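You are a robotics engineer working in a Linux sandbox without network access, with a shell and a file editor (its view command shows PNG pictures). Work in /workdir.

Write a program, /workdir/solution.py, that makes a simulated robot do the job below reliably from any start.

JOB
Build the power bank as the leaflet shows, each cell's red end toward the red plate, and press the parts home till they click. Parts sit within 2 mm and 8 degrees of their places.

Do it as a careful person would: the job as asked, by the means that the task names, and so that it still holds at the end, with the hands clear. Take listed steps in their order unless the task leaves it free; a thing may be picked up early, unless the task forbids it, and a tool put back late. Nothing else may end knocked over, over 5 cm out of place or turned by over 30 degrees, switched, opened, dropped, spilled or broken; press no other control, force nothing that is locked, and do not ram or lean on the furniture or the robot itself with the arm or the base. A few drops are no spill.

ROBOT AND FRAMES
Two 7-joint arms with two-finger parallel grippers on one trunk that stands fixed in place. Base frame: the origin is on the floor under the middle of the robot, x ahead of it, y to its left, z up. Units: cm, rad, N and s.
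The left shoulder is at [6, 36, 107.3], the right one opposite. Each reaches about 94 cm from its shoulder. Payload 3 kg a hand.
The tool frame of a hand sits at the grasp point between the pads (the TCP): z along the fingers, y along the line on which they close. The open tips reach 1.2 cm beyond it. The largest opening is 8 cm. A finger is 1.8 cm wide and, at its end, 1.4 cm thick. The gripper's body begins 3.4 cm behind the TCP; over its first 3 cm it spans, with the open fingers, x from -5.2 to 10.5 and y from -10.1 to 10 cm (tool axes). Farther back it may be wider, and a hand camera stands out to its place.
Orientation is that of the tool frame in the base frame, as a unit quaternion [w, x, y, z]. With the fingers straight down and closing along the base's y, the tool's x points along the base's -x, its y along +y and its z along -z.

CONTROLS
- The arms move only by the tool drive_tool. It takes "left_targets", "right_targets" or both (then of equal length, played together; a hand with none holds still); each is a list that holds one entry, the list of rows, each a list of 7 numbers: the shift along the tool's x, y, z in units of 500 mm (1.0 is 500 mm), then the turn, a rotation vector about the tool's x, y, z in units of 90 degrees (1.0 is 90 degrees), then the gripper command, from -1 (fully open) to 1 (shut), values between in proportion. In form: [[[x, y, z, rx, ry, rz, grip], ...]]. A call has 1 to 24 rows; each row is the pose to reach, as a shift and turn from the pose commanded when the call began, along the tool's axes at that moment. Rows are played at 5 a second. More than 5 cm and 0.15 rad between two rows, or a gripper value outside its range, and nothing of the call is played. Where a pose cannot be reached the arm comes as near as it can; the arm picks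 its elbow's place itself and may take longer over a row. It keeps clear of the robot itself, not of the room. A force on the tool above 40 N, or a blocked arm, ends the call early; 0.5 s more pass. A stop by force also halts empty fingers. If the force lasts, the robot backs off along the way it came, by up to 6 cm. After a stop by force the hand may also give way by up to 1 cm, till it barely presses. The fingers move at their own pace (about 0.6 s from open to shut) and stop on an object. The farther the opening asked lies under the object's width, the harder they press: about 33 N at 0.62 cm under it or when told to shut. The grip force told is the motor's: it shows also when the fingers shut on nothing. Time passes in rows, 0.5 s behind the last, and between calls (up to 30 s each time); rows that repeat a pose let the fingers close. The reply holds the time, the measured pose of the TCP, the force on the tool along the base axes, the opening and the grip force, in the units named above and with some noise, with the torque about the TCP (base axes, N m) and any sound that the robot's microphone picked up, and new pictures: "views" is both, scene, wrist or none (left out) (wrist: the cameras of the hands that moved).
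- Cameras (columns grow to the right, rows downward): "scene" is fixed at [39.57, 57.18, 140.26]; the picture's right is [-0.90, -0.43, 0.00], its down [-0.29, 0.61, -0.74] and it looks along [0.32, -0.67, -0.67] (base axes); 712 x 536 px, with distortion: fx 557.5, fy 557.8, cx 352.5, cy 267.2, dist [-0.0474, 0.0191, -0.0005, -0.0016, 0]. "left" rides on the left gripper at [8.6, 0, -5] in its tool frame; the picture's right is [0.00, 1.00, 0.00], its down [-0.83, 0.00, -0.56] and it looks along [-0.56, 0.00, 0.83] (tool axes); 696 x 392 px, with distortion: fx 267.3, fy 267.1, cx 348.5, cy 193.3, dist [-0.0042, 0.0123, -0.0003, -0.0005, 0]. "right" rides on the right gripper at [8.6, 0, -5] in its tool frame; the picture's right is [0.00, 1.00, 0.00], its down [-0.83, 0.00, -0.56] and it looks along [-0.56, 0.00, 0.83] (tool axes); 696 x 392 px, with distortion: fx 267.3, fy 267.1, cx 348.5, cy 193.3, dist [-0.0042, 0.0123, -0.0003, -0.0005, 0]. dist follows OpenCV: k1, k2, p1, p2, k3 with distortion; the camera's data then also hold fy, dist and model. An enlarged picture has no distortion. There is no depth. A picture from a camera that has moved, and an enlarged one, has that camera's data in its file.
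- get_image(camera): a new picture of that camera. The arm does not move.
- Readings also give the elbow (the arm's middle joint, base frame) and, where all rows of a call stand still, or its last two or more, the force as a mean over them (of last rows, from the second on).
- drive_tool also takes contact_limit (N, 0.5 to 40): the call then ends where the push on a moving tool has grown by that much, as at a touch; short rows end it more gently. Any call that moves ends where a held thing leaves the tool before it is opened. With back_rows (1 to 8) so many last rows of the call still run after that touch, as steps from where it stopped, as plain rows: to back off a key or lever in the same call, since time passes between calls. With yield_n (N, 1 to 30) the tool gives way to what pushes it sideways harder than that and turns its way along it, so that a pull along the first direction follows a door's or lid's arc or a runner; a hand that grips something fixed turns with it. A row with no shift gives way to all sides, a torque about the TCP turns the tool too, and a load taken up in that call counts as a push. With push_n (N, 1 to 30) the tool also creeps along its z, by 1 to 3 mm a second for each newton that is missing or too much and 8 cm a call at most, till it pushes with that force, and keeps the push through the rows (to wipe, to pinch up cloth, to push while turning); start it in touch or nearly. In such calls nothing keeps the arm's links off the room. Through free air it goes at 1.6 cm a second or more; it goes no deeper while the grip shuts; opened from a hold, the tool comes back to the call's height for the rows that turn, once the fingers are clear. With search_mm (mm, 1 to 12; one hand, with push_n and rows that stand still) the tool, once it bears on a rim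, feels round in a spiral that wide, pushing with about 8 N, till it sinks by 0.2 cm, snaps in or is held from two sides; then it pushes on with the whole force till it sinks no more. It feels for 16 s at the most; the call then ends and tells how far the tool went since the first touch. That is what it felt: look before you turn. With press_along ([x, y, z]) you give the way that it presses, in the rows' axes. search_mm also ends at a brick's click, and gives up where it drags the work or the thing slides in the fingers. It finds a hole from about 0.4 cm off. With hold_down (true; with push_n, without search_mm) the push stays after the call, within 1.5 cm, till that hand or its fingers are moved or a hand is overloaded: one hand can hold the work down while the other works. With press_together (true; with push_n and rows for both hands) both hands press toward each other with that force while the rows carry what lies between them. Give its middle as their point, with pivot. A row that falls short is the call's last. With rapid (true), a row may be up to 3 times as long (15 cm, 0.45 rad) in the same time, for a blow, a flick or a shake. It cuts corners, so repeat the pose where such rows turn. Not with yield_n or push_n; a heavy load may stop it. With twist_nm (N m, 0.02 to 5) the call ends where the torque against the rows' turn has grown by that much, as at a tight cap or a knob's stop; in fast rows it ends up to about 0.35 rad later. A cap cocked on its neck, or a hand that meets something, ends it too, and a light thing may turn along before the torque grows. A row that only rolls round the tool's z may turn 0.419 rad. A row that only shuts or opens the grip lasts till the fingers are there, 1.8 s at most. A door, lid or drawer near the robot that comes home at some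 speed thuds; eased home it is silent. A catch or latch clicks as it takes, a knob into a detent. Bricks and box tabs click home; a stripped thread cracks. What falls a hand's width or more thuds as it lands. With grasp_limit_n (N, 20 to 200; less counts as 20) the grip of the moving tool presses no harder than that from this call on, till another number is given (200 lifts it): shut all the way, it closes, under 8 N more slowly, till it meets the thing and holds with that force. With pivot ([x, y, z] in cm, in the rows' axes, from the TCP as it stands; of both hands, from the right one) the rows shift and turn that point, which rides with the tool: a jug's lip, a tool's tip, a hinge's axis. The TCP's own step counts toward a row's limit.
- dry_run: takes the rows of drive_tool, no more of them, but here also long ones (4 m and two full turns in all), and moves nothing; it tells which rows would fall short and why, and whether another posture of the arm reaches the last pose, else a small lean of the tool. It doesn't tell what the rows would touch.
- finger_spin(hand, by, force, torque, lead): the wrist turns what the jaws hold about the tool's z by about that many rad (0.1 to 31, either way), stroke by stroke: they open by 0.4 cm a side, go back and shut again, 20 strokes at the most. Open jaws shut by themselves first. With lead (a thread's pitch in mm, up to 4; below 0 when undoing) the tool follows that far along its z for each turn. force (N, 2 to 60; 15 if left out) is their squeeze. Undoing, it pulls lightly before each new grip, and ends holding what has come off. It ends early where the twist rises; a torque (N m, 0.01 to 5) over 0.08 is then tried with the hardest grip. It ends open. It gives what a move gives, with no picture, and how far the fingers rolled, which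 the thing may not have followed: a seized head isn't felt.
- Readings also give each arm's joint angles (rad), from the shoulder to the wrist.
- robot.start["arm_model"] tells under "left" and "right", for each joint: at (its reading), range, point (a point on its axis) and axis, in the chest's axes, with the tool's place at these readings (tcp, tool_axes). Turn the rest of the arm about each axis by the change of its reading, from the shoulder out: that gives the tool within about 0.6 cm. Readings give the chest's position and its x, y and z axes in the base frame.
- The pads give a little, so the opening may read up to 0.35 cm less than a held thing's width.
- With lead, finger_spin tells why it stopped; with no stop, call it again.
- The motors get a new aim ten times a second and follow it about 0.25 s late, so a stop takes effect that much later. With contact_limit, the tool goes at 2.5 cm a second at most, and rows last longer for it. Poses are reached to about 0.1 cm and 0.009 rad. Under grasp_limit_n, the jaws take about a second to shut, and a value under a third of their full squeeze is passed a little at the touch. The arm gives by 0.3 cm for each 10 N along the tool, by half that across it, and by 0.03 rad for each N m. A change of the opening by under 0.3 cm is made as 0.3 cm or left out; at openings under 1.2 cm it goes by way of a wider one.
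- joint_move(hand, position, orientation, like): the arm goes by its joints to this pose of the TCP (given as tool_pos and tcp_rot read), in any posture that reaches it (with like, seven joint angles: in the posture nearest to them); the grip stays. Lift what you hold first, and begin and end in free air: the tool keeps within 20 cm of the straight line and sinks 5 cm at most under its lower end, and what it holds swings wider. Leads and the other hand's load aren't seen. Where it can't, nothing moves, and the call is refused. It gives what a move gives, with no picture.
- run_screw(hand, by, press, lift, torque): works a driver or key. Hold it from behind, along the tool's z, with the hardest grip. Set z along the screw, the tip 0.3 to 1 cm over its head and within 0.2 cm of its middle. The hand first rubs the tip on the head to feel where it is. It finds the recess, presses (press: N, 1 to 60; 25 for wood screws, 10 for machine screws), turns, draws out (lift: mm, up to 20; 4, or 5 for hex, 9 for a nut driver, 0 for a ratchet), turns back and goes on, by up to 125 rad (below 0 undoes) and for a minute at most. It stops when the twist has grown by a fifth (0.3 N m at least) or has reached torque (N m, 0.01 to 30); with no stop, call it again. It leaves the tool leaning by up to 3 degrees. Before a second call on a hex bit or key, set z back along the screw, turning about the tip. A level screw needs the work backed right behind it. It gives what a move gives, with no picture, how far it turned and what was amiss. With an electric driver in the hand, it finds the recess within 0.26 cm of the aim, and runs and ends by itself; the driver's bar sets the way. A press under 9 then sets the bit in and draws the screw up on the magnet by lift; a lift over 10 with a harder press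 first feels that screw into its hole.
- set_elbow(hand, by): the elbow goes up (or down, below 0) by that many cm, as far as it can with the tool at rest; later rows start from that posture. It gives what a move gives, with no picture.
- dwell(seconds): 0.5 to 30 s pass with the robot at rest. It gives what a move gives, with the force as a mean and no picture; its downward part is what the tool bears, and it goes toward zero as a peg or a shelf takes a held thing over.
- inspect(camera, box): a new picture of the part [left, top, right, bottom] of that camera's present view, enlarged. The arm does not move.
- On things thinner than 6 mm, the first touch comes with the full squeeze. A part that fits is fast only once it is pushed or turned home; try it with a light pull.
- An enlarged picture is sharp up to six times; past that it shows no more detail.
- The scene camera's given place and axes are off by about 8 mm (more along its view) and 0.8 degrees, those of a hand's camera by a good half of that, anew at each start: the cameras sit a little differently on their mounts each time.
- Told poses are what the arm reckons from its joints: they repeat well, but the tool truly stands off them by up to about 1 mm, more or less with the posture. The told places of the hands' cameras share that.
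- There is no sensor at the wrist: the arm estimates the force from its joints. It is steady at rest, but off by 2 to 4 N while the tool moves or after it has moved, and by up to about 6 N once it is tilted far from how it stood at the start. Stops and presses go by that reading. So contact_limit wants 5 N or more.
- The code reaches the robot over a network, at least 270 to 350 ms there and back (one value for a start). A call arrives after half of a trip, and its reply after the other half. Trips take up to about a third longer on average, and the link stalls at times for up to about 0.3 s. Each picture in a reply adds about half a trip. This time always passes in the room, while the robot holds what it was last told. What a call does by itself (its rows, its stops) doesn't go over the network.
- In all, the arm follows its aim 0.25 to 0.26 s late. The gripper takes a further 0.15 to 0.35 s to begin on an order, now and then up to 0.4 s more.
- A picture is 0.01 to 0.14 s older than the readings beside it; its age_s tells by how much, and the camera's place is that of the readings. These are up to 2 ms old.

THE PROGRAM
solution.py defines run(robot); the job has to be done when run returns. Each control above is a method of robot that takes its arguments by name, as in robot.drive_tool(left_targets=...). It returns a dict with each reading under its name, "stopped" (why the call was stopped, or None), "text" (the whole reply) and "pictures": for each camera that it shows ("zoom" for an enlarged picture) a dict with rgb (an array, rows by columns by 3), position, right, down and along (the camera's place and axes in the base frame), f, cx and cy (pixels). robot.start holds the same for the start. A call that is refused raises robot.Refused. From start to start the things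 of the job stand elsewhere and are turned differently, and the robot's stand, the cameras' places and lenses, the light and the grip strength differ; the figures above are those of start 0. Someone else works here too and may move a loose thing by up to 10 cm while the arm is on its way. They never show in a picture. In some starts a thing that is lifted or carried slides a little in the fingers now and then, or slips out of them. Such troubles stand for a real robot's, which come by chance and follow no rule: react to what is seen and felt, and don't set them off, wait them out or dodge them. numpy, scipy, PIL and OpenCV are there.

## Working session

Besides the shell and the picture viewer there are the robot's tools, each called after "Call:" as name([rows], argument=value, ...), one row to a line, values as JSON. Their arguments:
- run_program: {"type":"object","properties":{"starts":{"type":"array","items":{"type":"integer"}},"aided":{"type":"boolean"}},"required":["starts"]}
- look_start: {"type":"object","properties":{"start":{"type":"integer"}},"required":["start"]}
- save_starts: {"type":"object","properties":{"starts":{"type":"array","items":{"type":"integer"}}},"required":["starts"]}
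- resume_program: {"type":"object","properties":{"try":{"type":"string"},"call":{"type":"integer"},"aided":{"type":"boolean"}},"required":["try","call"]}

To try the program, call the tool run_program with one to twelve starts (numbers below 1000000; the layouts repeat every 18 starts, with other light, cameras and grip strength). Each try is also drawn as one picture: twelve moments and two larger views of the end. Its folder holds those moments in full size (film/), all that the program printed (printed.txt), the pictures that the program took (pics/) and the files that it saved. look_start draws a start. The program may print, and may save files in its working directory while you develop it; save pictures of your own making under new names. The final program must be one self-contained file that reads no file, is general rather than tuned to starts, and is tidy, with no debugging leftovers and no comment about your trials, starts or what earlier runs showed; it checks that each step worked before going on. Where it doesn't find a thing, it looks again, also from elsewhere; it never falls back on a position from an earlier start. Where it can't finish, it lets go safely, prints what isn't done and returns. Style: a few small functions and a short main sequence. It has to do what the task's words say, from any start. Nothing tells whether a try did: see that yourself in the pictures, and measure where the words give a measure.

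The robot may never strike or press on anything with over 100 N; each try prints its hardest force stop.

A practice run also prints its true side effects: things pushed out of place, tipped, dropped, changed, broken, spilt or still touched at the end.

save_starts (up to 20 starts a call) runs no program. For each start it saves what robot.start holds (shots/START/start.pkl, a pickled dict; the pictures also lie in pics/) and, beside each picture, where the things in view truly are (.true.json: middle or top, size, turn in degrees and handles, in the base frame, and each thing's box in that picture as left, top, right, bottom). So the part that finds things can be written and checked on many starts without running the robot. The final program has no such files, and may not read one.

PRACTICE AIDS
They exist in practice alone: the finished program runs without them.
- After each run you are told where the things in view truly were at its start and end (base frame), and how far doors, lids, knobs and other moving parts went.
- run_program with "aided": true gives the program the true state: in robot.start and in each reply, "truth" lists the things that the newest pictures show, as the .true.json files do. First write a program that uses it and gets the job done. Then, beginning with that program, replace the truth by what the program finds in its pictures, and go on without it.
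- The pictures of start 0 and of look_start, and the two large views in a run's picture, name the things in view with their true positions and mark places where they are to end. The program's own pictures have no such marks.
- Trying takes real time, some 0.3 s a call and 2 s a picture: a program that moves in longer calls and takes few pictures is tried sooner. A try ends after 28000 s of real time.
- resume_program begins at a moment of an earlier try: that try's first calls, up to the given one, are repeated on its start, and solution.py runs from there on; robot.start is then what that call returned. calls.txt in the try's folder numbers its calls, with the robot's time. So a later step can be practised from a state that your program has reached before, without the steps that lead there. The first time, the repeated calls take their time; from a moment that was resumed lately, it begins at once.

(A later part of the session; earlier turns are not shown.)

```bash
cd /workdir && cat src/a_geometry.py src/b_parts.py
```

```text
"""Builds the power bank of the leaflet with two arms and their hand cameras. Lengths in cm, angles in rad."""
import copy
import itertools
from dataclasses import dataclass
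from functools import cached_property

import cv2
import numpy as np
from scipy import ndimage
from scipy.spatial.transform import Rotation

PI = np.pi
X, Y, Z = np.eye(3)


# ---------------------------------------------------------------- poses (4 x 4 matrices)

def shift(x=0.0, y=0.0, z=0.0):
    pose = np.eye(4)
    pose[:3, 3] = x, y, z
    return pose


def turn(rotvec):
    pose = np.eye(4)
    pose[:3, :3] = cv2.Rodrigues(np.asarray(rotvec, float))[0]
    return pose


def inverse(pose):
    return np.linalg.inv(pose)


def apply(pose, points):
    return np.asarray(points, float) @ pose[:3, :3].T + pose[:3, 3]


def rotvec(pose):
    return Rotation.from_matrix(pose[:3, :3]).as_rotvec()


def nudged(pose, change):
    """The pose shifted by change[:3] and turned about its own origin by change[3:], both in the outer frame."""
    result = turn(change[3:6]) @ pose
    result[:3, 3] = pose[:3, 3] + change[:3]
    return result


def distance(pose, other, lever):
    """How far two poses are apart; a turn counts as the arc at that lever."""
    return np.hypot(np.linalg.norm((pose - other)[:3, 3]), lever * np.linalg.norm(rotvec(inverse(pose) @ other)))


def wrapped(angle):
    return (angle + PI) % (2 * PI) - PI


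def heading(vector):
    return np.arctan2(vector[1], vector[0])


def unit(vectors):
    return vectors / (np.linalg.norm(vectors, axis=-1, keepdims=True) + 1e-12)


# ---------------------------------------------------------------- shapes

EDGE, WHITE, DARK, RED, ORANGE, YELLOW, GREEN, TEAL, BLUE, NAVY, PURPLE, BLACK = range(12)


@dataclass
class Shape:
    """Samples of edges and coloured faces to match in pictures, and the convex solids that can hide them.

    A sample holds: point on the axis of its rounding, tangent, the two face normals, radius, its solid, its colour.
    A solid is a list of planes (normal, offset). A negative radius marks the inner corner of a recess.
    """
    samples: np.ndarray
    solids: list

    def __add__(self, other):
        samples = other.samples.copy()
        samples[samples[:, 13] >= 0, 13] += len(self.solids)
        return Shape(np.vstack([self.samples, samples]), self.solids + other.solids)

    def moved(self, pose):
        samples, back = self.samples.copy(), inverse(pose)
        samples[:, :12] = (samples[:, :12].reshape(-1, 3) @ pose[:3, :3].T).reshape(-1, 12)
        samples[:, :3] += pose[:3, 3]
        return Shape(samples, [planes @ back for planes in self.solids])

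    def only(self, keep):
        return Shape(self.samples[keep], self.solids)

    def unpainted(self, where):
        """Without the samples of colour for whose points and normals that function holds."""
        return self.only((self.samples[:, 14] == EDGE) | ~where(self.samples[:, :3].T, self.samples[:, 6:9].T))

    def see_through(self):
        samples = self.samples.copy()
        samples[:, 13] = -1
        return Shape(samples, [])

    def painted(self, colour, most=np.inf):
        """An even choice of the samples of that colour."""
        rows = np.flatnonzero(self.samples[:, 14] == colour)
        return self.only(rows[np.arange(len(rows)) * 0.618034 % 1 * len(rows) < most])

    def thinned(self, edges, spots):
        """At most so many samples of edges, and so many of each colour."""
        chosen = [self.painted(colour, spots if colour else edges).samples for colour in [EDGE] + self.colours()]
        return Shape(np.vstack(chosen), self.solids)

    def colours(self):
        return sorted(set(self.samples[:, 14].astype(int)) - {EDGE})

    def cloud(self):
        """Points on the surface, for telling how near a gripper comes."""
        centre, first, second, radius = (self.samples[:, k:m] for k, m in ((0, 3), (6, 9), (9, 12), (12, 13)))
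        return centre + radius * unit(first + second)

    def hides(self, points, eye, owner=-1):
        """Which points lie behind a solid other than their own."""
        if not self.solids or not len(points):
            return np.zeros(len(points), bool)
        planes, firsts = np.vstack(self.solids), np.cumsum([0] + [len(each) for each in self.solids[:-1]])
        rate = ((eye - points) @ planes[:, :3].T + 1e-12).astype(np.float32)
        crossing = -(points @ planes[:, :3].T + planes[:, 3] + 0.004).astype(np.float32) / rate
        enter = np.maximum.reduceat(crossing * (rate < 0), firsts, 1).clip(0)
        leave = np.minimum.reduceat(np.where(rate > 0, crossing, 1), firsts, 1).clip(max=1)
        return ((enter < leave) & (np.reshape(owner, (-1, 1)) != np.arange(len(firsts)))).any(1)

    def seen_from(self, eye):
        """Points, tangents and colours of the visible samples, and which of them lie on an outline."""
        centre, tangent, first, second = (self.samples[:, k:k + 3] for k in (0, 3, 6, 9))
        radius, owner, colour = self.samples[:, 12:].T
        sight = unit(eye - centre)
        a, b = (first * sight).sum(1), (second * sight).sum(1)
        outline = (a * b < 0) & (radius >= 0)
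        facing = (a * b > 0) & (a + b > 0.45) & (radius < 0.09)
        outward = unit(np.where(outline[:, None], abs(b)[:, None] * first + abs(a)[:, None] * second, first + second))
        points = centre + abs(radius)[:, None] * outward
        keep = np.flatnonzero(outline | facing)
        keep = keep[~self.hides(points[keep], eye, owner[keep])]
        return points[keep], tangent[keep], colour[keep], outline[keep]


def join(shapes):
    return sum(shapes, Shape(np.zeros((0, 15)), []))


def sample_rows(centre, tangent, first, second, radius=0.0, solid=-1, colour=EDGE):
    return np.hstack([*np.broadcast_arrays(centre, tangent, first, second), np.tile([radius, solid, colour], (len(centre), 1))])


def spread(length, step=0.12):
    """Evenly spaced offsets from the middle of a length."""
    count = int(np.ceil(length / step - 0.1))
    return (np.arange(count) + 0.5 - count / 2) * length / max(count, 1)


def contour(length, width, corner, step=0.12):
    """Points and outward normals round a rectangle with rounded corners."""
    inner = np.array([length / 2 - corner, width / 2 - corner, 0])
    points, normals = [], []
    for side, along in ((X, Y), (Y, -X), (-X, -Y), (-Y, X)):
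        for offset in spread(2 * abs(inner @ along), step):
            points.append(inner * side + corner * side + offset * along)
            normals.append(side)
        for offset in spread(corner * PI / 2 if corner > 0.09 else 0, step):
            normals.append(np.cos(PI / 4 + offset / corner) * side + np.sin(PI / 4 + offset / corner) * along)
            points.append(inner * (side + along) + corner * normals[-1])
    return np.array(points), np.array(normals)


def mark(length, width, level, x=0.0, y=0.0, corner=0.0):
    """An outline on a level face."""
    points, normals = contour(length, width, corner)
    return Shape(sample_rows(points + [x, y, level], np.cross(Z, normals), Z, Z), [])


def paint(colour, length, width, level, x=0.0, y=0.0, facing=Z):
    """A patch of colour on a level face."""
    points = np.array([[x + u, y + v, level] for u in spread(length, 0.45) for v in spread(width, 0.45)])
    return Shape(sample_rows(points, X, facing, facing, colour=colour), [])


def recess(length, width, low, high, x=0.0, y=0.0, corner=0.0):
    """The rim of a hollow and the foot of its walls."""
    points, normals = contour(length, width, corner)
    foot = Shape(sample_rows(points + [x, y, low], np.cross(Z, normals), -normals, Z, -1e-6), [])
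    return mark(length, width, high, x, y, corner) + foot


def solid(length, width, low, high, x=0.0, y=0.0, corner=0.0):
    """An upright prism that only hides what is behind it."""
    inner = np.array([length / 2 - corner, width / 2 - corner, 0])
    sides = [np.cos(a) * X + np.sin(a) * Y for a in np.linspace(0, 2 * PI, 16 if corner > 0.2 else 4, endpoint=False)]
    planes = [[*side, -abs(side) @ inner - corner] for side in sides] + [[*Z, -high], [*-Z, low]]
    return Shape(np.zeros((0, 15)), [np.array(planes)]).moved(shift(x, y))


def block(colour, length, width, low, high, x=0.0, y=0.0, corner=0.0, bevel=0.02, foot=0.0):
    """An upright prism with rounded corners and rims; foot is a larger rounding of its lower rim."""
    corner = max(corner, bevel)
    points, normals = contour(length, width, corner)
    rows = [sample_rows(points - radius * (normals + cap) + level * Z, np.cross(Z, normals), normals, cap, radius, 0)
            for level, cap, radius in ((high, Z, bevel), (low, -Z, max(foot, bevel)))]
    inner, middle = np.array([length / 2 - corner, width / 2 - corner, 0]), (low + high) / 2
    heights = middle + spread(high - low - 2 * bevel)
    rows += [sample_rows(inner * (a + b) + heights[:, None] * Z, Z, a, b, corner, 0) for a in (X, -X) for b in (Y, -Y)]
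    points, normals = contour(length, width, corner, 0.45)
    rows += [sample_rows(points + (middle + up) * Z, Z, normals, normals, 0, 0, colour) for up in spread(high - low, 0.45)]
    caps = join(paint(colour, length - 0.6 * corner, width - 0.6 * corner, level, facing=cap) for level, cap in ((high, Z), (low, -Z)))
    return (Shape(np.vstack(rows), solid(length, width, low, high, corner=corner).solids) + caps).moved(shift(x, y))


# ---------------------------------------------------------------- the kit

SIGNS = (-1, 1)
SLOTS = (-8.65, -1.8, 5.05)
BAYS = (-5.225, 1.625)


def on_top(_, normal):
    return normal[2] > 0.5


def case_shape():
    shell = block(WHITE, 18.4, 5, 0, 0.8, corner=0.4, bevel=0, foot=0.08)
    shapes = [shell.unpainted(on_top).see_through(), recess(18, 4.6, 0.35, 0.8, corner=0.2)]
    shapes += [solid(18.2, 4.8, 0.1, 0.2), paint(WHITE, 18, 4.4, 0.3), recess(3.26, 4.06, 0.2, 0.35, 7.2)]
    shapes += [solid(17.8, 0.17, 0.2, 0.79, y=2.4 * k) + solid(0.17, 4.4, 0.2, 0.79, x=9.1 * k) for k in SIGNS]
    shapes += [bay.only(abs(bay.samples[:, 4]) > 0.9) for x in BAYS for bay in [recess(4.06, 4.6, 0.2, 0.35, x)]]
    for x, y in itertools.product((-2.5, -1.1), (-1.1, 1.1)):
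        shapes += [mark(0.6, 0.14, 0.35, x, y), mark(0.14, 0.6, 0.35, x, y), paint(RED, 0.1, 0.1, 0.35, x, y)]
    for x in SLOTS:
        shapes += [block(WHITE, 0.2, 0.35, 0.35, 0.78, x + 0.25 * k, y, bevel=0) for k in SIGNS for y in (-2.12, 0, 2.12)]
        shapes += [recess(0.3, 4.32, 0.2, 0.35, x)]
    return join(shapes)


def cradle_shape(length=4.0, width=4.46, height=1.07, floor=0.15, wall=0.18, rib=0.28):
    walls = [block(DARK, length, thick, floor, height, y=k * (width - wall) / 2, bevel=0.04)
             for k, thick in ((-1, wall), (0, rib), (1, wall))]
    return join(walls) + block(DARK, length, width, 0, floor, foot=0.14)


def plate_shape(colour, thick=0.24, width=4.26, height=1.9, disc=0.9, level=1.07):
    body = block(colour, thick, width, 0, height, bevel=0.05)
    body = body.unpainted(lambda point, _: (point[2] < 0.65) | (np.hypot(abs(point[1]) - 1.1, point[2] - level) < 0.55))
    discs = join(mark(disc, disc, thick / 2, 0, 1.1 * k, disc / 2) for k in SIGNS)
    return body + join(discs.moved(shift(z=level) @ turn(k * PI / 2 * Y)) for k in SIGNS)


def cell_shape(across=1.83, half=3.22, band=0.78, nub=0.8, rounding=0.16):
    body = block(PURPLE, across, across, -half, half - band, corner=across / 2, bevel=0, foot=rounding)
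    tip = block(DARK, nub, nub, half, half + 0.06, corner=nub / 2).painted(EDGE)
    ends = block(RED, across, across, -half, band - half, corner=across / 2, bevel=0, foot=rounding) + mark(1.3, 1.3, half, corner=0.65)
    return (body + tip + ends.moved(turn(PI * X))).moved(shift(-0.03) @ turn(PI / 2 * Y))


def clamp_shape(length=1.4, width=4.46, height=1.11, top=0.15, leg=0.18):
    legs = join(block(YELLOW, length, leg, 0, height - top, y=k * (width - leg) / 2, bevel=0.03) for k in SIGNS)
    return legs + block(YELLOW, length, width, height - top, height, bevel=0.03)


def board_shape(length=3.2, width=4.0, top=0.46, frame=0.62, height=1.09):
    ports = join(block(WHITE, 1.3, 1.3, top, height, 0.95, y, bevel=0.04) for y in SIGNS)
    sockets = recess(1.36, 2.26, top, frame, -0.7, 0.6) + recess(1.06, 1.06, top, frame, -0.7, -1.3)
    rim = block(DARK, 1.8, width, top, frame, -0.7, corner=0.11, bevel=0).painted(EDGE).see_through()
    base = block(GREEN, length, width, 0, top, corner=0.11, bevel=0.03, foot=0.12).unpainted(on_top)
    patches = [paint(GREEN, 1, 2, top, -0.7, 0.6), paint(GREEN, 0.7, 0.7, top, -0.7, -1.3), paint(DARK, 1.6, 0.1, frame, -0.7, -0.65),
               paint(DARK, 0.1, 3.7, frame, -1.49), paint(DARK, 0.1, 3.7, frame, 0.08)]
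    return ports.unpainted(lambda _, normal: normal[2] < 0.5) + sockets + rim + base + join(patches)


def switch_shape(side=1.0, body=1.22, knob=0.5, height=1.61, bevel=0.07):
    return block(BLUE, side, side, 0, body, bevel=bevel) + block(DARK, knob, knob, body, height, corner=knob / 2)


def meter_shape(length=1.3, width=2.2, height=1.6):
    body = block(WHITE, length, width, 0, height, corner=0.07, bevel=0.04, foot=0.12)
    display = mark(length - 0.1, width - 0.1, height) + join(paint(BLACK, 1, 0.1, height, y=y) for y in (-0.92, 0, 0.92))
    return body.unpainted(on_top) + display


def lid_shape(height=1.84, bevel=0.1):
    hollows = [recess(1.66, 2.56, height - 0.1, height, 6.5, 0.7), mark(1.2, 1.9, height - 0.1, 6.5, 0.7),
               recess(1.26, 1.26, height - 0.1, height, 6.5, -1.5, 0.63), mark(0.6, 0.6, height - 0.1, 6.5, -1.5, 0.3)]
    shell = block(TEAL, 18.4, 5, 0, height, corner=0.4, bevel=bevel)
    return shell.see_through() + join(hollows) + solid(18.1, 4.7, 0.1, height - 0.11, corner=0.4)


def finger_shape(opening):
    """The two fingers in the tool's frame, with edges on their tips only."""
    tip = block(DARK, 1.76, 3, 0, 0.95, y=-0.3, corner=0.4, bevel=0) + block(WHITE, 1.76, 3, 0.95, 1.44, y=-0.3, corner=0.4, bevel=0)
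    heel = block(DARK, 1.76, 0.5, 0, 0.83, y=-0.275, bevel=0)
    tip = Shape(tip.samples[tip.samples[:, 1] > -0.525], [np.vstack([planes, [0, -1, 0, -0.525]]) for planes in tip.solids])
    finger = tip + heel.only(heel.samples[:, 1] < -0.515) + solid(1.76, 3, 0.84, 2.5, y=-2.03)
    return join(finger.moved(turn(angle * Z) @ turn(PI / 2 * X) @ shift(z=opening / 2)) for angle in (0, PI))


@dataclass
class Faces:
    """Two opposite faces to grip: the way from one to the other, and the box that they bound."""
    axis: int
    size: tuple
    middle: tuple = (0, 0, 0)
    cost: float = 0.0


class Kind:
    """A kind of part. Its frame is in its middle; seats are given by the middle of its underside in the case's frame."""

    def __init__(self, name, shape, seats, faces, spin=(Z, 1), drop=0.0, clicks=False):
        cloud = shape.cloud()
        self.name, self.faces, self.drop, self.clicks, self.size = name, faces, drop, clicks, np.ptp(cloud, axis=0)
        self.shape = shape.moved(shift(z=self.size[2] / 2 - cloud[:, 2].max()))
        self.cloud = self.shape.cloud()
        self.seats = [shift(x, y, z + self.size[2] / 2 - 0.4) @ turn(yaw * Z) for x, y, z, yaw in seats]
        self.twins = [turn(spin[0] * 2 * PI * k / spin[1]) for k in range(spin[1])]
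        self.radius = np.linalg.norm(self.size) / 2

    @cached_property
    def rests(self):
        """All the ways it can lie on a level, upright ones first, as poses over the origin."""
        found, count = [], 12 * int(1 + np.sqrt(self.radius) * 2.2)
        for tip in [turn(angle * axis) for angle, axis in ((0, X), (PI / 2, X), (-PI / 2, X), (PI / 2, Y), (-PI / 2, Y), (PI, X))]:
            height = abs(tip[2, :3]) @ self.size
            steady = height < min(2.9, 4 * min(self.size)) and (tip[2, 2] > 0.5 or self.radius < 4.5)
            for yaw in np.arange(count * steady) * 2 * PI / count:
                pose = shift(z=height / 2) @ turn(yaw * Z) @ tip
                if not found or min(np.abs(np.array(found) - pose @ twin).max((1, 2)).min() for twin in self.twins) > 0.01:
                    found.append(pose)
        return found


PLATE_FACES = [Faces(0, (0.24, 4.26, 1.9)), Faces(1, (0.24, 4.26, 1.9), cost=3)]
CASE = Kind("case", case_shape(), [(0, 0, 0, 0)], [Faces(1, (16, 5, 0.8))])
CRADLE = Kind("cradle", cradle_shape(), [(x, 0, 0.2, 0) for x in BAYS],
              [Faces(1, (4, 4.46, 1.07)), Faces(1, (4, 0.28, 1.07), cost=1), Faces(0, (4, 0.28, 1.07), cost=2)], (Z, 2))
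MINUS = Kind("minus plate", plate_shape(DARK), [(x, 0, 0.2, 0) for x in SLOTS[::2]], PLATE_FACES, (Z, 2))
PLUS = Kind("plus plate", plate_shape(RED), [(SLOTS[1], 0, 0.2, 0)], PLATE_FACES, (Z, 2))
RACK = Kind("plates", join(plate_shape(colour).moved(shift(x)) for colour, x in ((DARK, -4.2), (RED, 0), (DARK, 4.2))), [], [], (Z, 2))
CELL = Kind("cell", cell_shape(), [(x, 1.1 * k, 0.35, yaw) for x, yaw in zip(BAYS, (0, PI)) for k in SIGNS],
            [Faces(0, (6.5, 1.2, 1.5)), Faces(1, (6, 1.84, 0.5), cost=4)], (X, 24), drop=1.4)
CLAMP = Kind("clamp", clamp_shape(), [(x, 0, 1.27, 0) for x in BAYS],
             [Faces(1, (1.4, 4.46, 1.11)), Faces(0, (1.4, 4.46, 1.11), cost=2)], (Z, 2), clicks=True)
BOARD = Kind("board", board_shape(), [(7.2, 0, 0.2, 0)],
             [Faces(1, (1.3, 3.3, 0.63), (0.95, 0, 0.23)), Faces(1, (3.2, 4, 0.5), (0, 0, -0.3), 2), Faces(0, (3.2, 4, 1.09), cost=2)])
SWITCH = Kind("switch", switch_shape(), [(6.5, -1.3, 0.66, 0)],
              [Faces(1, (1, 1, 1.22), (0, 0, -0.2)), Faces(2, (0.5, 0.5, 1.61), cost=2)], (Z, 4), drop=0.1, clicks=True)
METER = Kind("meter", meter_shape(), [(6.5, 0.6, 0.66, 0)], [Faces(axis, (1.3, 2.2, 1.6)) for axis in range(3)], (Z, 2), drop=0.4, clicks=True)
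LID = Kind("lid", lid_shape(), [(0, 0, 0.8, 0)], [Faces(1, (16, 5, 1.84))], clicks=True)
WINDOW = Kind("window", block(NAVY, 1.6, 2.5, 0, 0.25, corner=0.1, bevel=0.04), [(6.5, 0.7, 2.54, 0)],
              [Faces(axis, (1.6, 2.5, 0.25)) for axis in range(2)], (Z, 2), drop=0.1, clicks=True)
BUTTON = Kind("button", block(ORANGE, 1.2, 1.2, 0, 0.35, corner=0.6, bevel=0.03), [(6.5, -1.5, 2.54, 0)],
              [Faces(1, (0.8, 1.2, 0.35))], (Z, 12), drop=0.1, clicks=True)
STEPS = (CRADLE, MINUS, PLUS, CELL, CLAMP, BOARD, SWITCH, METER, LID, WINDOW, BUTTON)
ORDER = [(kind, seat) for kind in STEPS for seat in kind.seats]
STANDS = {RACK: 0.4, BOARD: 1.1, WINDOW: 1.1, BUTTON: 1.1}  # how high their holders carry them


def built(count):
    """The shape of the case with that many parts in it."""
    return CASE.shape + join(kind.shape.moved(seat) for kind, seat in ORDER[:count])
```

```bash
cd /workdir && cat src/h_work.py
```

```text
# ---------------------------------------------------------------- handling

def examine(bench, thing):
    """Takes a close look at a candidate and corrects its pose; strikes it off if it is not there."""
    pictures, kind = bench.look(thing), thing.kind
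    foot, as_seen = thing.place * (1, 1, 0) + bench.level * Z, shift(*-thing.place) @ thing.pose
    best = identify(pictures, kind, thing.place, 1.0, [as_seen], bench.assembly())
    for height in dict.fromkeys((STANDS.get(kind, 0), 0.4, 0, 1.1, 2)):
        for views in (pictures, pictures[::-1]):
            best = max(best, identify(views, kind, foot + height * Z, 2.0, known=bench.assembly()))
        if best.score > 0.65:
            break
    thing.pose, thing.score = best.pose, best.score
    if best.score < 0.45:
        bench.candidates[kind].remove(thing)
    return best.score >= 0.45


def next_thing(bench, kind, seat):
    """The part to take next: one of that kind, unless another lies in it or in the case."""
    for _ in range(3):
        things = [thing for thing in bench.loose() if thing.kind is kind]
        things = sorted(things, key=lambda thing: min(distance(thing.pose, bench.case.pose @ seat, 0), 6))[:1]
        things = [other for under in [bench.case] + things for other in bench.loose()
                  if other.kind is not kind and other.kind.radius < under.kind.radius and under.spans(other.place)] + things
        if things and examine(bench, things[0]):
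            return things[0]
    raise Trouble(f"no {kind.name} was found")


def pick(bench, move):
    arm, thing = move.arm, move.thing
    arm.opening = min(move.width + 2.5, 8)
    bench.travel(arm, shift(z=2.5) @ thing.pose @ move.grasp)
    picture = arm.photo(around(thing.cloud, 1))
    for other in bench.assembly() + bench.loose():
        picture = picture if other is thing else picture.behind(other.kind.shape, other.pose)
    if picture.shows(thing.cloud[::5]).mean() > 0.5:
        pose = locate(picture, thing.kind.shape, thing.pose, KNOWN)
        if rate(picture, thing.kind.shape, pose) < 0.3:
            arm.shunned.append(arm.pose())
            raise Trouble(f"the {thing.kind.name} is not where it was")
        thing.pose = pose
    arm.opening = move.width + PLAY
    tool = thing.pose @ move.grasp
    arm.move(shift(z=1.8) @ tool, rest=3)
    if arm.feel(tool, 0.3) > 0.2:
        arm.shunned.append(tool)
        raise Trouble(f"something is in the way of the {thing.kind.name}")
    if thing.cloud[:, 2].max() < min(bench.level + 0.95, thing.cloud[:, 2].min() + 0.45):
        arm.feel(shift(z=-0.6) @ tool, 0.1)  # a flat thing is taken with the fingertips on the table
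    else:
        arm.settle(tool, 0.09)
    move.grasp = inverse(thing.pose) @ arm.pose()
    arm.grip(0)
    check_hold(move)
    arm.rise(2, 0.6)


def check_hold(move):
    if abs(move.arm.read("finger_gap") - move.width + 0.1) > 0.3:
        raise Trouble(f"the {move.thing.kind.name} is not in the hand")


def sight_held(move):
    """Measures anew how the part sits in the hand; gives a picture in which it counts as a cover."""
    arm, kind = move.arm, move.thing.kind
    check_hold(move)
    held = Thing(kind, arm.pose() @ inverse(move.grasp))
    picture = arm.photo(np.vstack([around(held.cloud, 0.5), around(apply(move.goal, kind.cloud), 2)]))
    starts = [shift(z=-slide) @ held.pose for slide in np.arange(0, 1.1, 0.13)]
    starts += [arm.pose() @ turn(tip * Y) @ inverse(move.grasp) for tip in (-0.2, -0.1, 0.1, 0.2)]
    options = [match([picture], kind, start, IN_HAND, 0.2) for start in starts]
    if max(options).score < 0.3:
        options.append(identify([picture], kind, held.place, 1.0, [shift(*-held.place) @ held.pose]))
    held = max(options, key=lambda each: each.score * (1 - np.linalg.norm((each.place - held.place)[:2]) / 2 + 0.1 * (each is options[0])))
    if edge_support(picture, kind.shape, held.pose) < 0.4:
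        raise Trouble(f"the {kind.name} has slipped")
    move.grasp = inverse(held.pose) @ arm.pose()
    return picture.behind(kind.shape, held.pose)


def insert(bench, move):
    """Lines the held part up over its seat by sight and lowers it in."""
    arm, seat = move.arm, inverse(bench.case.pose) @ move.goal
    goal = Thing(move.thing.kind, move.goal)
    entry = max(point[2] for thing in bench.assembly() for point in thing.cloud[::3] if goal.spans(point, 0.2)) - goal.cloud[:, 2].min()
    entry = max(entry, move.drop) + 0.25

    def tool_at(height, beside=0.0):
        return bench.case.pose @ shift(0, beside, height) @ seat @ move.grasp

    aside = 9 * (goal.kind is LID)  # the lid would hide the case from the camera
    for _ in range(5):
        try:
            bench.travel(arm, min((tool_at(entry + 2.5, k * aside) for k in SIGNS), key=lambda tool: bench.effort(arm, tool)))
            bench.case.pose = bench.case_in(sight_held(move))
            arm.move(tool_at(entry + 2.5), rest=0)
            arm.move(tool_at(entry), 1.0, rest=4)
            picture = sight_held(move)
            if aside or distance(bench.case_in(picture) @ seat, bench.case.pose @ seat, 2) < 0.3:
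                arm.settle(tool_at(entry))
                if arm.lower(tool_at(move.drop)) < 0.3:
                    return arm.settle(tool_at(move.drop), 0.05 if move.drop > 0.15 else 1)
        except CaseMoved:
            bench.look_for_case(next(other for other in bench.arms if other is not arm))
    raise Trouble(f"the {goal.kind.name} does not go into its seat")


def release(move):
    move.arm.grip(move.width + PLAY)
    move.arm.rise(3)


def lay_down(bench, move, goal):
    bench.travel(move.arm, shift(z=1.5) @ goal @ move.grasp, rest=2)
    move.arm.lower(goal @ move.grasp)
    move.thing.pose = goal


def clearing_move(bench, thing):
    """A move that lays the thing on a free spot, or else one of its neighbours."""
    for other in sorted(bench.loose(), key=lambda each: distance(each.pose, thing.pose, 0))[:3]:
        if other is thing or examine(bench, other):
            if move := plan_move(bench.arms, other, set_downs(other.kind, bench.free_spots(other)), bench.obstacles(other), 0.3):
                return move
    raise Trouble(f"there is no room to take the {thing.kind.name}")


def bring(bench, thing, kind, seat):
    """Moves a part into the seat if it belongs there and one grasp can do that, else to a free spot; tells which."""
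    direct = thing.kind is kind and plan_move(bench.arms, thing, seatings(kind, bench.case.pose @ seat), bench.obstacles(thing), kind.drop)
    move = direct or clearing_move(bench, thing)
    pick(bench, move)
    try:
        if direct:
            insert(bench, move)
            thing.pose = bench.case.pose @ seat
        else:
            lay_down(bench, move, shift(z=move.drop + 0.05) @ move.goal)
            check_hold(move)
    except Trouble:
        if abs(move.arm.read("finger_gap") - move.width) < 0.4:
            lay_down(bench, move, move.thing.pose)
        raise
    finally:
        release(move)
    return bool(direct)


def misfit(thing, pose):
    return min(distance(thing.pose @ twin, pose, min(thing.kind.radius / 2, 2)) for twin in thing.kind.twins)


def offset_from(bench, kind, seat):
    """How far a part of that kind is from the seat, by two close pictures; infinite if they show none there."""
    pictures = []
    for picture in bench.look(Thing(kind, bench.case.pose @ seat)):
        bench.case.pose = bench.case_in(picture.behind(kind.shape, bench.case.pose @ seat))
        pictures.append(picture.behind(bench.assembly_shape(), bench.case.pose))
        pictures[-1].pose = inverse(bench.case.pose) @ picture.pose
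    seen = max(match(pictures, kind, shift(z=z) @ seat, FREE, 0.2) for z in (0, -0.15, 0.15))
    return misfit(seen, seat) if seen.score > (0.25 if kind is WINDOW else 0.5) else np.inf


def press_home(bench, kind, seat):
    """Presses with the shut fingers on the part in the seat, if they meet it at about the right height."""
    top = bench.case.pose @ seat @ shift(z=kind.size[2] / 2 + 1.2)
    ways = [(arm, top @ turn(quarter * PI / 2 * Z) @ DOWN, quarter % 2) for arm in bench.arms for quarter in range(4)]
    arm, tool, _ = min(ways, key=lambda way: bench.effort(*way[:2]) + 0.05 * distance(way[0].pose(), way[1], 8) + 0.5 * way[2])
    arm.opening = 0.0
    bench.travel(arm, shift(z=2) @ tool, rest=2)
    arm.settle(shift(z=2) @ tool, 0.1)
    arm.feel(shift(z=0.5) @ tool, 0.4)
    if abs(arm.feel(shift(z=-0.7) @ tool) - 0.7) < 0.45:
        arm.press(33 if kind.clicks else 25)
    arm.rise(3)


def secure(bench, kind, seat):
    """Presses the part in the seat home, if it lies well; tells whether it then sits in its place."""
    if kind.clicks and not bench.clicked() and offset_from(bench, kind, shift(z=0.08) @ seat) > (0.3 if kind is LID else 0.2):
        return False
    press_home(bench, kind, seat)
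    return bench.clicked() >= kind.clicks and offset_from(bench, kind, seat) < (0.4 if kind.clicks else 0.2)


def fit_part(bench, kind, seat):
    """Brings a part of that kind into the seat and secures it there."""
    for attempt in range(8):
        thing = next_thing(bench, kind, seat)
        lies_there = thing.kind is kind and misfit(thing, bench.case.pose @ seat) < 0.3 and (attempt % 3 < 2 or bench.clicked())
        if (lies_there or bring(bench, thing, kind, seat)) and secure(bench, kind, seat):
            return bench.note_fitted(thing, seat)
    raise Trouble(f"the {kind.name} is not in its seat")


def persist(bench, step, *arguments):
    """Does a step; after a trouble it lifts the hands, looks over the table again and tries anew."""
    for attempt in range(6):
        try:
            if attempt and step is fit_part:
                bench.survey()
            return step(bench, *arguments)
        except (Trouble, bench.robot.Refused) as trouble:
            print(f"Trying again: {trouble}")
            for arm in bench.arms:
                arm.play(arm.line(arm.pose(), shift(z=max(bench.level + 8 - arm.pose()[2, 3], 0)) @ arm.pose(), 1.5))
                arm.opening = 8.0
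    raise Trouble("too many tries")


def run(robot):
    bench = Bench(robot)
    try:
        persist(bench, Bench.calibrate)
        persist(bench, Bench.survey)
        for kind, seat in ORDER:
            persist(bench, fit_part, kind, seat)
        print("The power bank is built.")
    except Trouble:
        print("Not done: " + ", ".join(f"{bench.missing(kind)} x {kind.name}" for kind in STEPS if bench.missing(kind)))
    for arm in bench.arms:
        bench.travel(arm, arm.home)
```

```bash
cd /workdir && cat src/c_picture.py src/d_arm.py
```

```text
# ---------------------------------------------------------------- pictures and matching

# Hue (degrees, from and to), saturation and brightness of each colour.
COLOURS = {WHITE: (0, 360, 0, 0.2, 78, 999), DARK: (0, 360, 0, 0.4, 0, 150), RED: (330, 18, 0.3, 1, 35, 999),
           ORANGE: (5, 34, 0.4, 1, 50, 999), YELLOW: (28, 66, 0.45, 1, 40, 999), GREEN: (95, 185, 0.15, 1, 20, 999),
           TEAL: (170, 205, 0.3, 1, 30, 999), BLUE: (203, 240, 0.42, 1, 30, 999), NAVY: (205, 250, 0.16, 0.6, 12, 115),
           PURPLE: (242, 295, 0.22, 1, 30, 999), BLACK: (0, 360, 0, 1, 0, 75)}
WAYS = np.arange(8) * PI / 8


def mosaic(tiles):
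    """Joins enlargements that were taken from one place at one zoom, and evens out their brightness."""
    centres = np.array([[tile["cx"], tile["cy"]] for tile in tiles])
    corners = np.round(centres.max(0) - centres).astype(int)
    rgb = np.zeros((*corners.max(0)[::-1] + tiles[0]["rgb"].shape[:2], 3), np.float32)
    for tile, (left, top) in zip(tiles, corners):
        place = rgb[top:top + tile["rgb"].shape[0], left:left + tile["rgb"].shape[1]]
        gain = np.sqrt((place.sum() + 1) / (tile["rgb"][place > 0].sum() + 1))
        rgb /= gain
        place[:] = tile["rgb"] * gain
    return {**tiles[-1], "rgb": rgb, "cx": centres[:, 0].max(), "cy": centres[:, 1].max()}


class Picture:
    """A hand camera's picture; correction is the camera's offset from its told pose, white its colour cast."""

    def __init__(self, data, correction=np.eye(4), white=1.0):
        self.rgb = np.asarray(data["rgb"] / white, np.float32)
        self.focal, self.centre = data["f"], np.array([data["cx"], data["cy"]])
        self.told = shift(*data["position"])
        self.told[:3, :3] = Rotation.from_matrix(np.array([data["right"], data["down"], data["along"]]).T).as_matrix()
        self.pose = self.told @ correction
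        self.smooth = cv2.GaussianBlur(20 * np.sqrt(self.rgb + 15), (0, 0), 0.9)
        self.grain = 0.15 + np.median(np.linalg.norm(np.gradient(self.smooth[::3], axis=1), axis=2))
        self.spread, self.cover = {}, join([])

    def fresh(self):
        """A copy with colours of its own."""
        picture = copy.copy(self)
        picture.colours = copy.deepcopy(self.colours)
        return picture

    def behind(self, shape, pose):
        """The same picture, in which that shape is known to hide what lies behind it."""
        picture = copy.copy(self)
        picture.cover = self.cover + shape.only([]).moved(inverse(self.pose) @ pose)
        return picture

    @cached_property
    def colours(self):
        hue, saturation, value = cv2.split(cv2.cvtColor(cv2.GaussianBlur(self.rgb, (0, 0), 0.9), cv2.COLOR_RGB2HSV))
        return {colour: (((hue - h0) % 360 <= (h1 - h0 - 0.01) % 360) & (s0 <= saturation) & (saturation <= s1)
                         & (v0 <= value) & (value <= v1)).astype(np.uint8) for colour, (h0, h1, s0, s1, v0, v1) in COLOURS.items()}

    @cached_property
    def ridges(self):
        """For eight directions, how clear an edge lies across them (0 to 100)."""
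        down, right = np.gradient(self.smooth / self.grain, axis=(0, 1))
        xx, xy, yy = (np.einsum("ijk,ijk->ij", a, b) for a, b in ((right, right), (right, down), (down, down)))
        across = (1.5 * np.cos(2 * way) * (xx - yy) + 3 * np.sin(2 * way) * xy - (xx + yy) / 2 for way in WAYS)
        return [(100 * clarity(np.sqrt(np.maximum(each, 0)))).astype(np.uint8) for each in across]

    def widened(self, radius):
        """The ridges, each spread by about that many pixels."""
        if radius not in self.spread:
            self.spread[radius] = [cv2.blur(cv2.dilate(each, np.ones((2 * radius + 1,) * 2)), (2 * radius + 1,) * 2) for each in self.ridges]
        return self.spread[radius]

    def pixels(self, points):
        """Pixels of points given in the camera's frame."""
        return points[..., :2] / np.maximum(points[..., 2:], 0.1) * self.focal + self.centre

    def project(self, points):
        return self.pixels((points - self.pose[:3, 3]) @ self.pose[:3, :3])

    def scale(self, point):
        """Pixels to the cm at that point."""
        return self.focal / max((point - self.pose[:3, 3]) @ self.pose[:3, 2], 3)

    def on_level(self, pixels, level):
        """Where the rays through these pixels meet a level plane."""
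        flat = (np.asarray(pixels, float) - self.centre) / self.focal
        rays = np.concatenate([flat, np.ones_like(flat[..., :1])], -1) @ self.pose[:3, :3].T
        return self.pose[:3, 3] + rays * (level - self.pose[2, 3]) / np.minimum(rays[..., 2:], -1e-3)

    def inside(self, pixels, margin=3):
        return ((pixels > margin) & (pixels < np.array(self.rgb.shape[1::-1]) - 1 - margin)).all(-1)

    def shows(self, points):
        local = apply(inverse(self.pose), points)
        return self.inside(self.pixels(local)) & ~self.cover.hides(local, np.zeros(3))

    def blank(self, thing):
        """Takes a known thing's colours out, so that it is not found again."""
        hull = cv2.convexHull(np.clip(self.project(thing.cloud), -9999, 9999).astype(np.int32))
        for colour in thing.kind.shape.colours():
            cv2.fillConvexPoly(self.colours[colour], hull, 0)

    def sample(self, image, pixels, border=cv2.BORDER_REPLICATE):
        grid = pixels.reshape(len(pixels), -1, 2).astype(np.float32)
        return cv2.remap(image, grid, None, cv2.INTER_LINEAR, borderMode=border).reshape(pixels.shape[:-1] + image.shape[2:])


def clarity(contrast):
    """0 for a contrast within the picture's grain, up to 1 for a plain edge."""
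    return np.clip(1 - 1.8 / np.maximum(contrast, 0.1), 0, 0.8) / 0.8


class Edges:
    """The visible edge points of a shape in a picture, with the picture's contrast across each of them."""

    def __init__(self, picture, shape, in_camera, reach, most=900):
        eye = inverse(in_camera)[:3, 3]
        points, tangents, _, outline = shape.painted(EDGE).seen_from(eye)
        keep = np.flatnonzero(picture.inside(picture.pixels(apply(in_camera, points))))
        keep = keep[::1 + len(keep) // most]
        keep = keep[~picture.cover.hides(apply(in_camera, points[keep]), np.zeros(3))]
        self.picture, self.points, self.outline, self.reach = picture, points[keep], outline[keep], int(reach)
        self.pixels = picture.pixels(apply(in_camera, self.points))
        along = unit(picture.pixels(apply(in_camera, self.points + 0.01 * tangents[keep])) - self.pixels)
        self.normals = along[:, ::-1] * [1, -1]
        self.contrast = np.zeros((0, 2 * self.reach + 3))
        if len(keep):
            line = self.pixels[:, None] + np.arange(-self.reach - 2, self.reach + 3)[:, None] * self.normals[:, None]
            strips = [picture.sample(picture.smooth, line + side * along[:, None]) for side in (-3, -1.5, 0, 1.5, 3)]
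            profile = np.mean(strips, 0)
            across = np.linalg.norm(profile[:, 2:] - profile[:, :-2], axis=2) / 2
            lengthwise = np.linalg.norm(strips[-1] - strips[0], axis=2)[:, 1:-1] / 6
            self.contrast = np.sqrt(np.maximum(across ** 2 - 2 * lengthwise ** 2, 0)) / picture.grain

    def offsets(self, in_camera):
        """How many pixels each point moves across its edge if the shape has that pose."""
        return ((self.picture.pixels(apply(in_camera, self.points)) - self.pixels) * self.normals).sum(1)

    def nearest(self):
        """For each point the offset of the likeliest edge in the picture, and a weight."""
        before, middle, after = self.contrast[:, :-2], self.contrast[:, 1:-1], self.contrast[:, 2:]
        steps = np.arange(-self.reach, self.reach + 1)
        peaks = (middle >= before) & (middle > after) & (middle > 1.8)
        merit = peaks * np.sqrt(middle) * np.exp(-(steps / self.reach) ** 2)
        best = np.arange(len(merit)), merit.argmax(1)
        bend = np.minimum(before[best] - 2 * middle[best] + after[best], -1e-6)
        weight = peaks[best] * np.minimum(middle[best] / 6, 1) * np.where(self.outline, 1, 0.6)
        return steps[best[1]] + np.clip((before[best] - after[best]) / (2 * bend), -0.5, 0.5), weight


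def jacobian(function, at):
    here = function(at)
    return here, np.array([(function(at + step) - here) / 1e-4 for step in 1e-4 * np.eye(len(at))]).T


def align(views, poses_of, leeway, reaches=(6, 4, 3, 2), start=None):
    """Finds the numbers for which poses_of(numbers) lays the shapes of the views on the edges of their pictures.

    A view is (picture, shape); poses_of gives each shape's pose in its camera; leeway is each number's prior.
    """
    leeway = np.asarray(leeway, float)
    numbers = np.zeros(len(leeway)) if start is None else np.array(start, float)
    for reach in reaches:
        edges = [Edges(picture, shape, pose, reach) for (picture, shape), pose in zip(views, poses_of(numbers))]
        wanted, weight = np.hstack([each.nearest() for each in edges])
        _, slopes = jacobian(lambda at: np.hstack([e.offsets(pose) for e, pose in zip(edges, poses_of(at))]), numbers)
        step = np.zeros(len(numbers))
        for scale in np.geomspace(reach / 2, max(0.7, reach / 6), 6):
            trust = weight / (1 + ((slopes @ step - wanted) / scale) ** 2) ** 2 / 9
            step = np.linalg.solve(slopes.T * trust @ slopes + np.diag(leeway ** -2),
                                   slopes.T @ (trust * wanted) - numbers / leeway ** 2)
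        numbers = numbers + step
    return numbers


def refine(pictures, shape, pose, leeway, reach=0.3):
    """The poses within reach of the given one at which the shape fits each picture; they differ by small shifts."""
    def placed(numbers):
        offsets = np.reshape(np.r_[0, 0, 0, numbers[6:]], (-1, 3))
        return [shift(*offset) @ nudged(pose, numbers) for offset in offsets - offsets.mean(0)]

    def in_cameras(numbers):
        return [inverse(picture.pose) @ each for picture, each in zip(pictures, placed(numbers))]

    most = np.clip(reach * pictures[-1].scale(pose[:3, 3]), 3, 40)
    reaches = np.geomspace(most, 2, 2 + int(2 * np.log(most))).round()
    views = [(picture, shape) for picture in pictures]
    return placed(align(views, in_cameras, [*leeway, *[0.07] * 3 * len(views[1:])], reaches))


def edge_support(picture, shape, pose):
    """From 0 to 1, how well the picture shows the shape's edges at that pose."""
    edges = Edges(picture, shape, inverse(picture.pose) @ pose, 2, most=400)
    offsets, weight = edges.nearest()
    support = (weight > 0) * clarity(edges.contrast[:, 2:5].max(1)) ** 0.5 * np.exp(-(offsets / 1.8) ** 2)
    return np.average(support, weights=1 + edges.outline) if len(support) > 10 else 0.0


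def rate(picture, shape, pose):
    """From 0 to 1, how well the picture shows the shape's edges and colours at that pose; from near, edges tell more."""
    points, _, colours, _ = shape.thinned(0, 150).seen_from(apply(inverse(pose), picture.pose[:3, 3]))
    pixels, shown, shares, weights = picture.project(apply(pose, points)), picture.shows(apply(pose, points)), [0.5], [1e-6]
    for colour in np.unique(colours[shown]):
        shares.append(picture.sample(picture.colours[colour], pixels[shown & (colours == colour)]).mean())
        weights.append(np.sqrt((shown & (colours == colour)).sum()))
    least = np.interp(picture.scale(pose[:3, 3]), (22, 35), (0, 0.4))
    return edge_support(picture, shape, pose) * (least + (1 - least) * np.average(shares, weights=weights))


def locate(picture, shape, pose, leeway):
    """The pose at which the shape fits best, sought from several places round the given one."""
    starts = [pose] + [shift(*0.15 * k * unit(axis * (1, 1, 0))) @ pose for k in SIGNS for axis in pose[:3, :3].T if abs(axis[2]) < 0.7]
    return max((refine([picture], shape, start, leeway, 0.2)[0] for start in starts), key=lambda each: edge_support(picture, shape, each))


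def stencil(picture, shape, pose, level):
    """Where on the level the shape's visible samples appear, in which layer each is looked up, and its weight."""
    points, tangents, colours, _ = shape.seen_from(apply(inverse(pose), picture.pose[:3, 3]))
    pixels, edge = picture.project(apply(pose, points)), colours == EDGE
    way = np.round(heading((picture.project(apply(pose, points + 0.01 * tangents)) - pixels).T) * 8 / PI + 4) % 8
    weights = (colours == colours[:, None]).sum(1) ** -0.5
    weights *= np.where(edge, 0.6 / weights[edge].sum(initial=1e-9), 0.4 / weights[~edge].sum(initial=1e-9))
    return np.c_[picture.on_level(pixels, level)[:, :2], np.where(edge, way, 7 + colours), weights]


def scan(picture, shape, turns, centre, span, step, taken=()):
    """Lays the shape, in each of these turns, on every untaken place of a square; gives the best as (score, pose)."""
    shape = shape.thinned(140, 50)
    half, rim = round(span / step), round(1.7 * np.linalg.norm(shape.cloud(), axis=1).max() / step) + 2
    level = centre[2] + turns[0][2, 3]
    ticks = np.arange(-half - rim, half + rim + 1) * step
    places = np.stack(np.meshgrid(centre[0] + ticks, centre[1] + ticks, level, indexing="ij"), -1)[:, :, 0]
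    grid, places = picture.project(places), places[rim:-rim, rim:-rim].reshape(-1, 3)
    untaken = (np.linalg.norm(places[:, None] - np.reshape(taken, (-1, 3)), axis=2) > 0.8).all(1)
    colours = [100 * picture.sample(picture.colours[colour], grid, cv2.BORDER_CONSTANT) for colour in COLOURS]
    widened = picture.widened(round(step * picture.scale(centre)))
    layers = np.array([picture.sample(each, grid, cv2.BORDER_CONSTANT) for each in widened] + colours, np.float32)
    windows = np.lib.stride_tricks.sliding_window_view(layers / 100, (2 * half + 1,) * 2, axis=(1, 2))
    found = []
    for each in turns:
        rows = stencil(picture, shape, shift(*centre) @ each, level)
        x, y = np.clip(np.round((rows[:, :2] - centre[:2]) / step).astype(int) + rim, 0, 2 * rim).T
        scores = np.tensordot(rows[:, 3].astype(np.float32), windows[rows[:, 2].astype(int), x, y], 1).ravel() * untaken
        found.append((scores.max(), shift(*places[scores.argmax(), :2], centre[2]) @ each))
    return sorted(found, key=lambda pair: -pair[0])


# ---------------------------------------------------------------- arms

DOWN = turn(PI * Y)
MOUNT = shift(8.6, 0, -5.1) @ turn(-0.6 * Y) @ turn(PI / 2 * Z)
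FRAME = np.array([696, 390])
FINEST = 75     # pixels to the cm beyond which enlarging is of no use
STIFFNESS = 20  # N for each cm that the tool is driven into a thing
SKID = 0.27     # for each such cm, how far it would slide away from the shoulder


class Trouble(Exception):
    """A step did not work as planned."""


class CaseMoved(Trouble):
    """The case is not where it was last seen."""


class Arm:
    def __init__(self, robot, name, side):
        self.robot, self.name, self.side, self.reply = robot, name, side, robot.start
        self.shoulder = np.add(robot.start["chest position"], (6, 36 * side, 0))
        self.home = shift(*self.shoulder + (30, 12 * side, -1)) @ DOWN
        self.lens = Picture(robot.get_image(camera=name)["pictures"][name])
        self.correction, self.white = np.eye(4), 1.0
        self.opening, self.clicks, self.shunned = 8.0, 0, []

    def read(self, key):
        return np.array(self.reply[f"{self.name}_{key}"], float)

    def pose(self):
        pose = shift(*self.read("tool_pos"))
        pose[:3, :3] = Rotation.from_quat(np.roll(self.read("tcp_rot"), -1)).as_matrix()
        return pose

    def numbers(self, pose):
        """Position, lean from the vertical, and yaw within the wrist's range."""
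        lean = unit(np.cross(-Z, pose[:3, 2])) * np.arccos(np.clip(-pose[2, 2], -1, 1))
        middle = heading(apply(pose, -20.7 * Z) - self.shoulder) - 0.785 * self.side
        return np.r_[pose[:3, 3], lean, middle + wrapped(heading((turn(-lean) @ pose @ DOWN)[:3, 0]) - middle)]

    def strain(self, poses):
        """How awkward each of these poses is for the arm; infinite beyond its reach."""
        along = poses[..., :3, 2]
        flange = poses[..., :3, 3] - 20.7 * along - self.shoulder
        span = np.hypot((flange * along).sum(-1), np.linalg.norm(np.cross(flange, along), axis=-1) - 8.8)
        roll = abs(wrapped(heading(poses[..., :3, 1].T) - PI / 2 - heading(flange.T) + 0.785 * self.side))
        cost = np.maximum(abs(span - 48) - 14, 0) ** 2 / 20 + 0.2 * roll + 4 * np.maximum(roll - 2.1, 0)
        for failed in self.shunned:
            cost = cost + 6 * np.exp(-(((poses - failed) / [0.5, 0.5, 0.5, 4]) ** 2).sum((-2, -1)))
        return np.where((23 < span) & (span < 70.3) & (roll < 2.6), cost, np.inf)

    def line(self, start, goal, step=4.5):
        """Poses from start to goal, a row apart, slower toward both ends."""
        first, change = self.numbers(start), self.numbers(goal) - self.numbers(start)
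        rows = max(np.linalg.norm(change[:3]) / step, (np.linalg.norm(change[3:6]) + abs(change[6])) / 0.145)
        shares = np.cumsum([0.5, *[1] * int(rows), 0.5, 0.15])
        return [shift(*at[:3]) @ turn(at[3:6]) @ turn(at[6] * Z) @ DOWN for at in first + np.outer(shares / shares[-1], change)]

    def play(self, poses, rest=2, **options):
        """Drives through the poses and rests for some rows; tells why it was stopped on the way, if it was."""
        poses, grip = [self.pose()] + poses + poses[-1:] * rest, np.clip(1 - self.opening / 4, -1, 1)
        for first in range(0, len(poses) - 1, 20):
            steps = inverse(poses[first]) @ np.array(poses[first + 1:first + 21])
            rows = [np.r_[step[:3, 3] / 50, rotvec(step) / (PI / 2), grip].tolist() for step in steps]
            self.reply = self.robot.drive_tool(**{self.name + "_targets": [rows]}, **options)
            self.clicks += any(sound in str(self.reply.get("heard")) for sound in ("snap", "click"))
            if self.reply["stopped"]:
                break
        return self.reply["stopped"]

    def follow(self, poses, rest=2, **options):
        """Drives through free air and checks that the tool got there."""
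        if self.play(poses, rest, **options):
            raise Trouble(f"the {self.name} arm was stopped: {self.reply['stopped']}")
        if distance(self.pose(), poses[-1], 8) > 0.6:
            self.shunned.append(poses[-1])
            raise Trouble(f"the {self.name} arm fell short")

    def move(self, goal, step=4.5, rest=2):
        self.follow(self.line(self.pose(), goal, step), rest)

    def settle(self, goal, tolerance=0.05):
        """Goes to a pose nearby and works off what error is left."""
        for _ in range(3):
            if distance(self.pose(), goal, 4) > tolerance:
                self.move(goal, 1.0)

    def feel(self, goal, step=0.2):
        """Goes slowly toward the goal till the tool touches something; gives how far above the goal it ends."""
        self.play(self.line(self.pose(), goal, step), contact_limit=6)
        return self.pose()[2, 3] - goal[2, 3]

    def wiggle(self, radius):
        """Rubs lightly round a small spiral, so that a part on the rim of its seat slips in."""
        spiral = [(radius * np.sin(angle / 4), angle) for angle in np.linspace(0, 4 * PI, 17)[1:]]
        self.play([shift(r * np.cos(angle), r * np.sin(angle), -0.15) @ self.pose() for r, angle in spiral] + [self.pose()])

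    def rise(self, height, step=1.5):
        self.move(shift(z=height) @ self.pose(), step, rest=0)

    def lower(self, goal):
        """Lowers a part into a seat, with a wiggle if it catches on the rim; gives how far above the goal it ends."""
        for radius in (0.1, 0.17):
            if (height := self.feel(goal)) < 0.2:
                return height
            self.wiggle(radius)
        return self.feel(goal)

    def press(self, force):
        """Presses down on what the tool touches, up to that force or a click, and eases off again."""
        way = -Z - SKID * unit((self.pose()[:3, 3] - self.shoulder) * (1, 1, 0))
        depth, clicks = 0.0, self.clicks
        while self.clicks == clicks and depth < 2 and (missing := force - self.read("contact_force")[2]) > 2:
            step = min(0.8 * missing / STIFFNESS, 0.45)
            if self.play([shift(*way * step * k / 3) @ self.pose() for k in (1, 2, 3)]):
                return
            depth += step
        self.play([shift(*-way * depth * k / 3) @ self.pose() for k in (1, 2, 3)], rest=0)

    def grip(self, opening):
        self.opening = opening
        self.play([self.pose()], rest=4)
        return self.read("finger_gap")

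    def photo(self, points, least_zoom=1.0):
        """An enlarged picture of these points, joined from several where one would be too coarse."""
        local = apply(inverse(self.pose() @ MOUNT @ self.correction), points)
        pixels = np.clip(self.lens.pixels(local), 0, FRAME)
        middle, extent = (pixels.max(0) + pixels.min(0)) / 2, np.ptp(pixels, axis=0) + 20
        finest = FINEST * np.median(local[:, 2]) / self.lens.focal
        size = np.round(FRAME / np.clip(min(*FRAME / extent, finest), least_zoom, 6))
        tiles = []
        for offset in itertools.product(*map(spread, np.minimum(extent, FRAME), 0.94 * size)):
            corner = np.clip(np.round(middle + offset - size / 2), 0, FRAME - size)
            tiles.append(self.robot.inspect(camera=self.name, box=[int(v) for v in (*corner, *corner + size)])["pictures"]["zoom"])
        picture = Picture(mosaic(tiles), self.correction, self.white)
        return picture.behind(finger_shape(self.read("finger_gap")), self.pose())


def looking_at(point, away, yaw, slant):
    """The tool's pose at which its camera looks at the point from that far away, slanted that much from the vertical."""
    camera = shift(*point) @ turn(yaw * Z) @ turn((PI - slant) * Y) @ turn(PI / 2 * Z) @ shift(z=-away)
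    return camera @ inverse(MOUNT)
```

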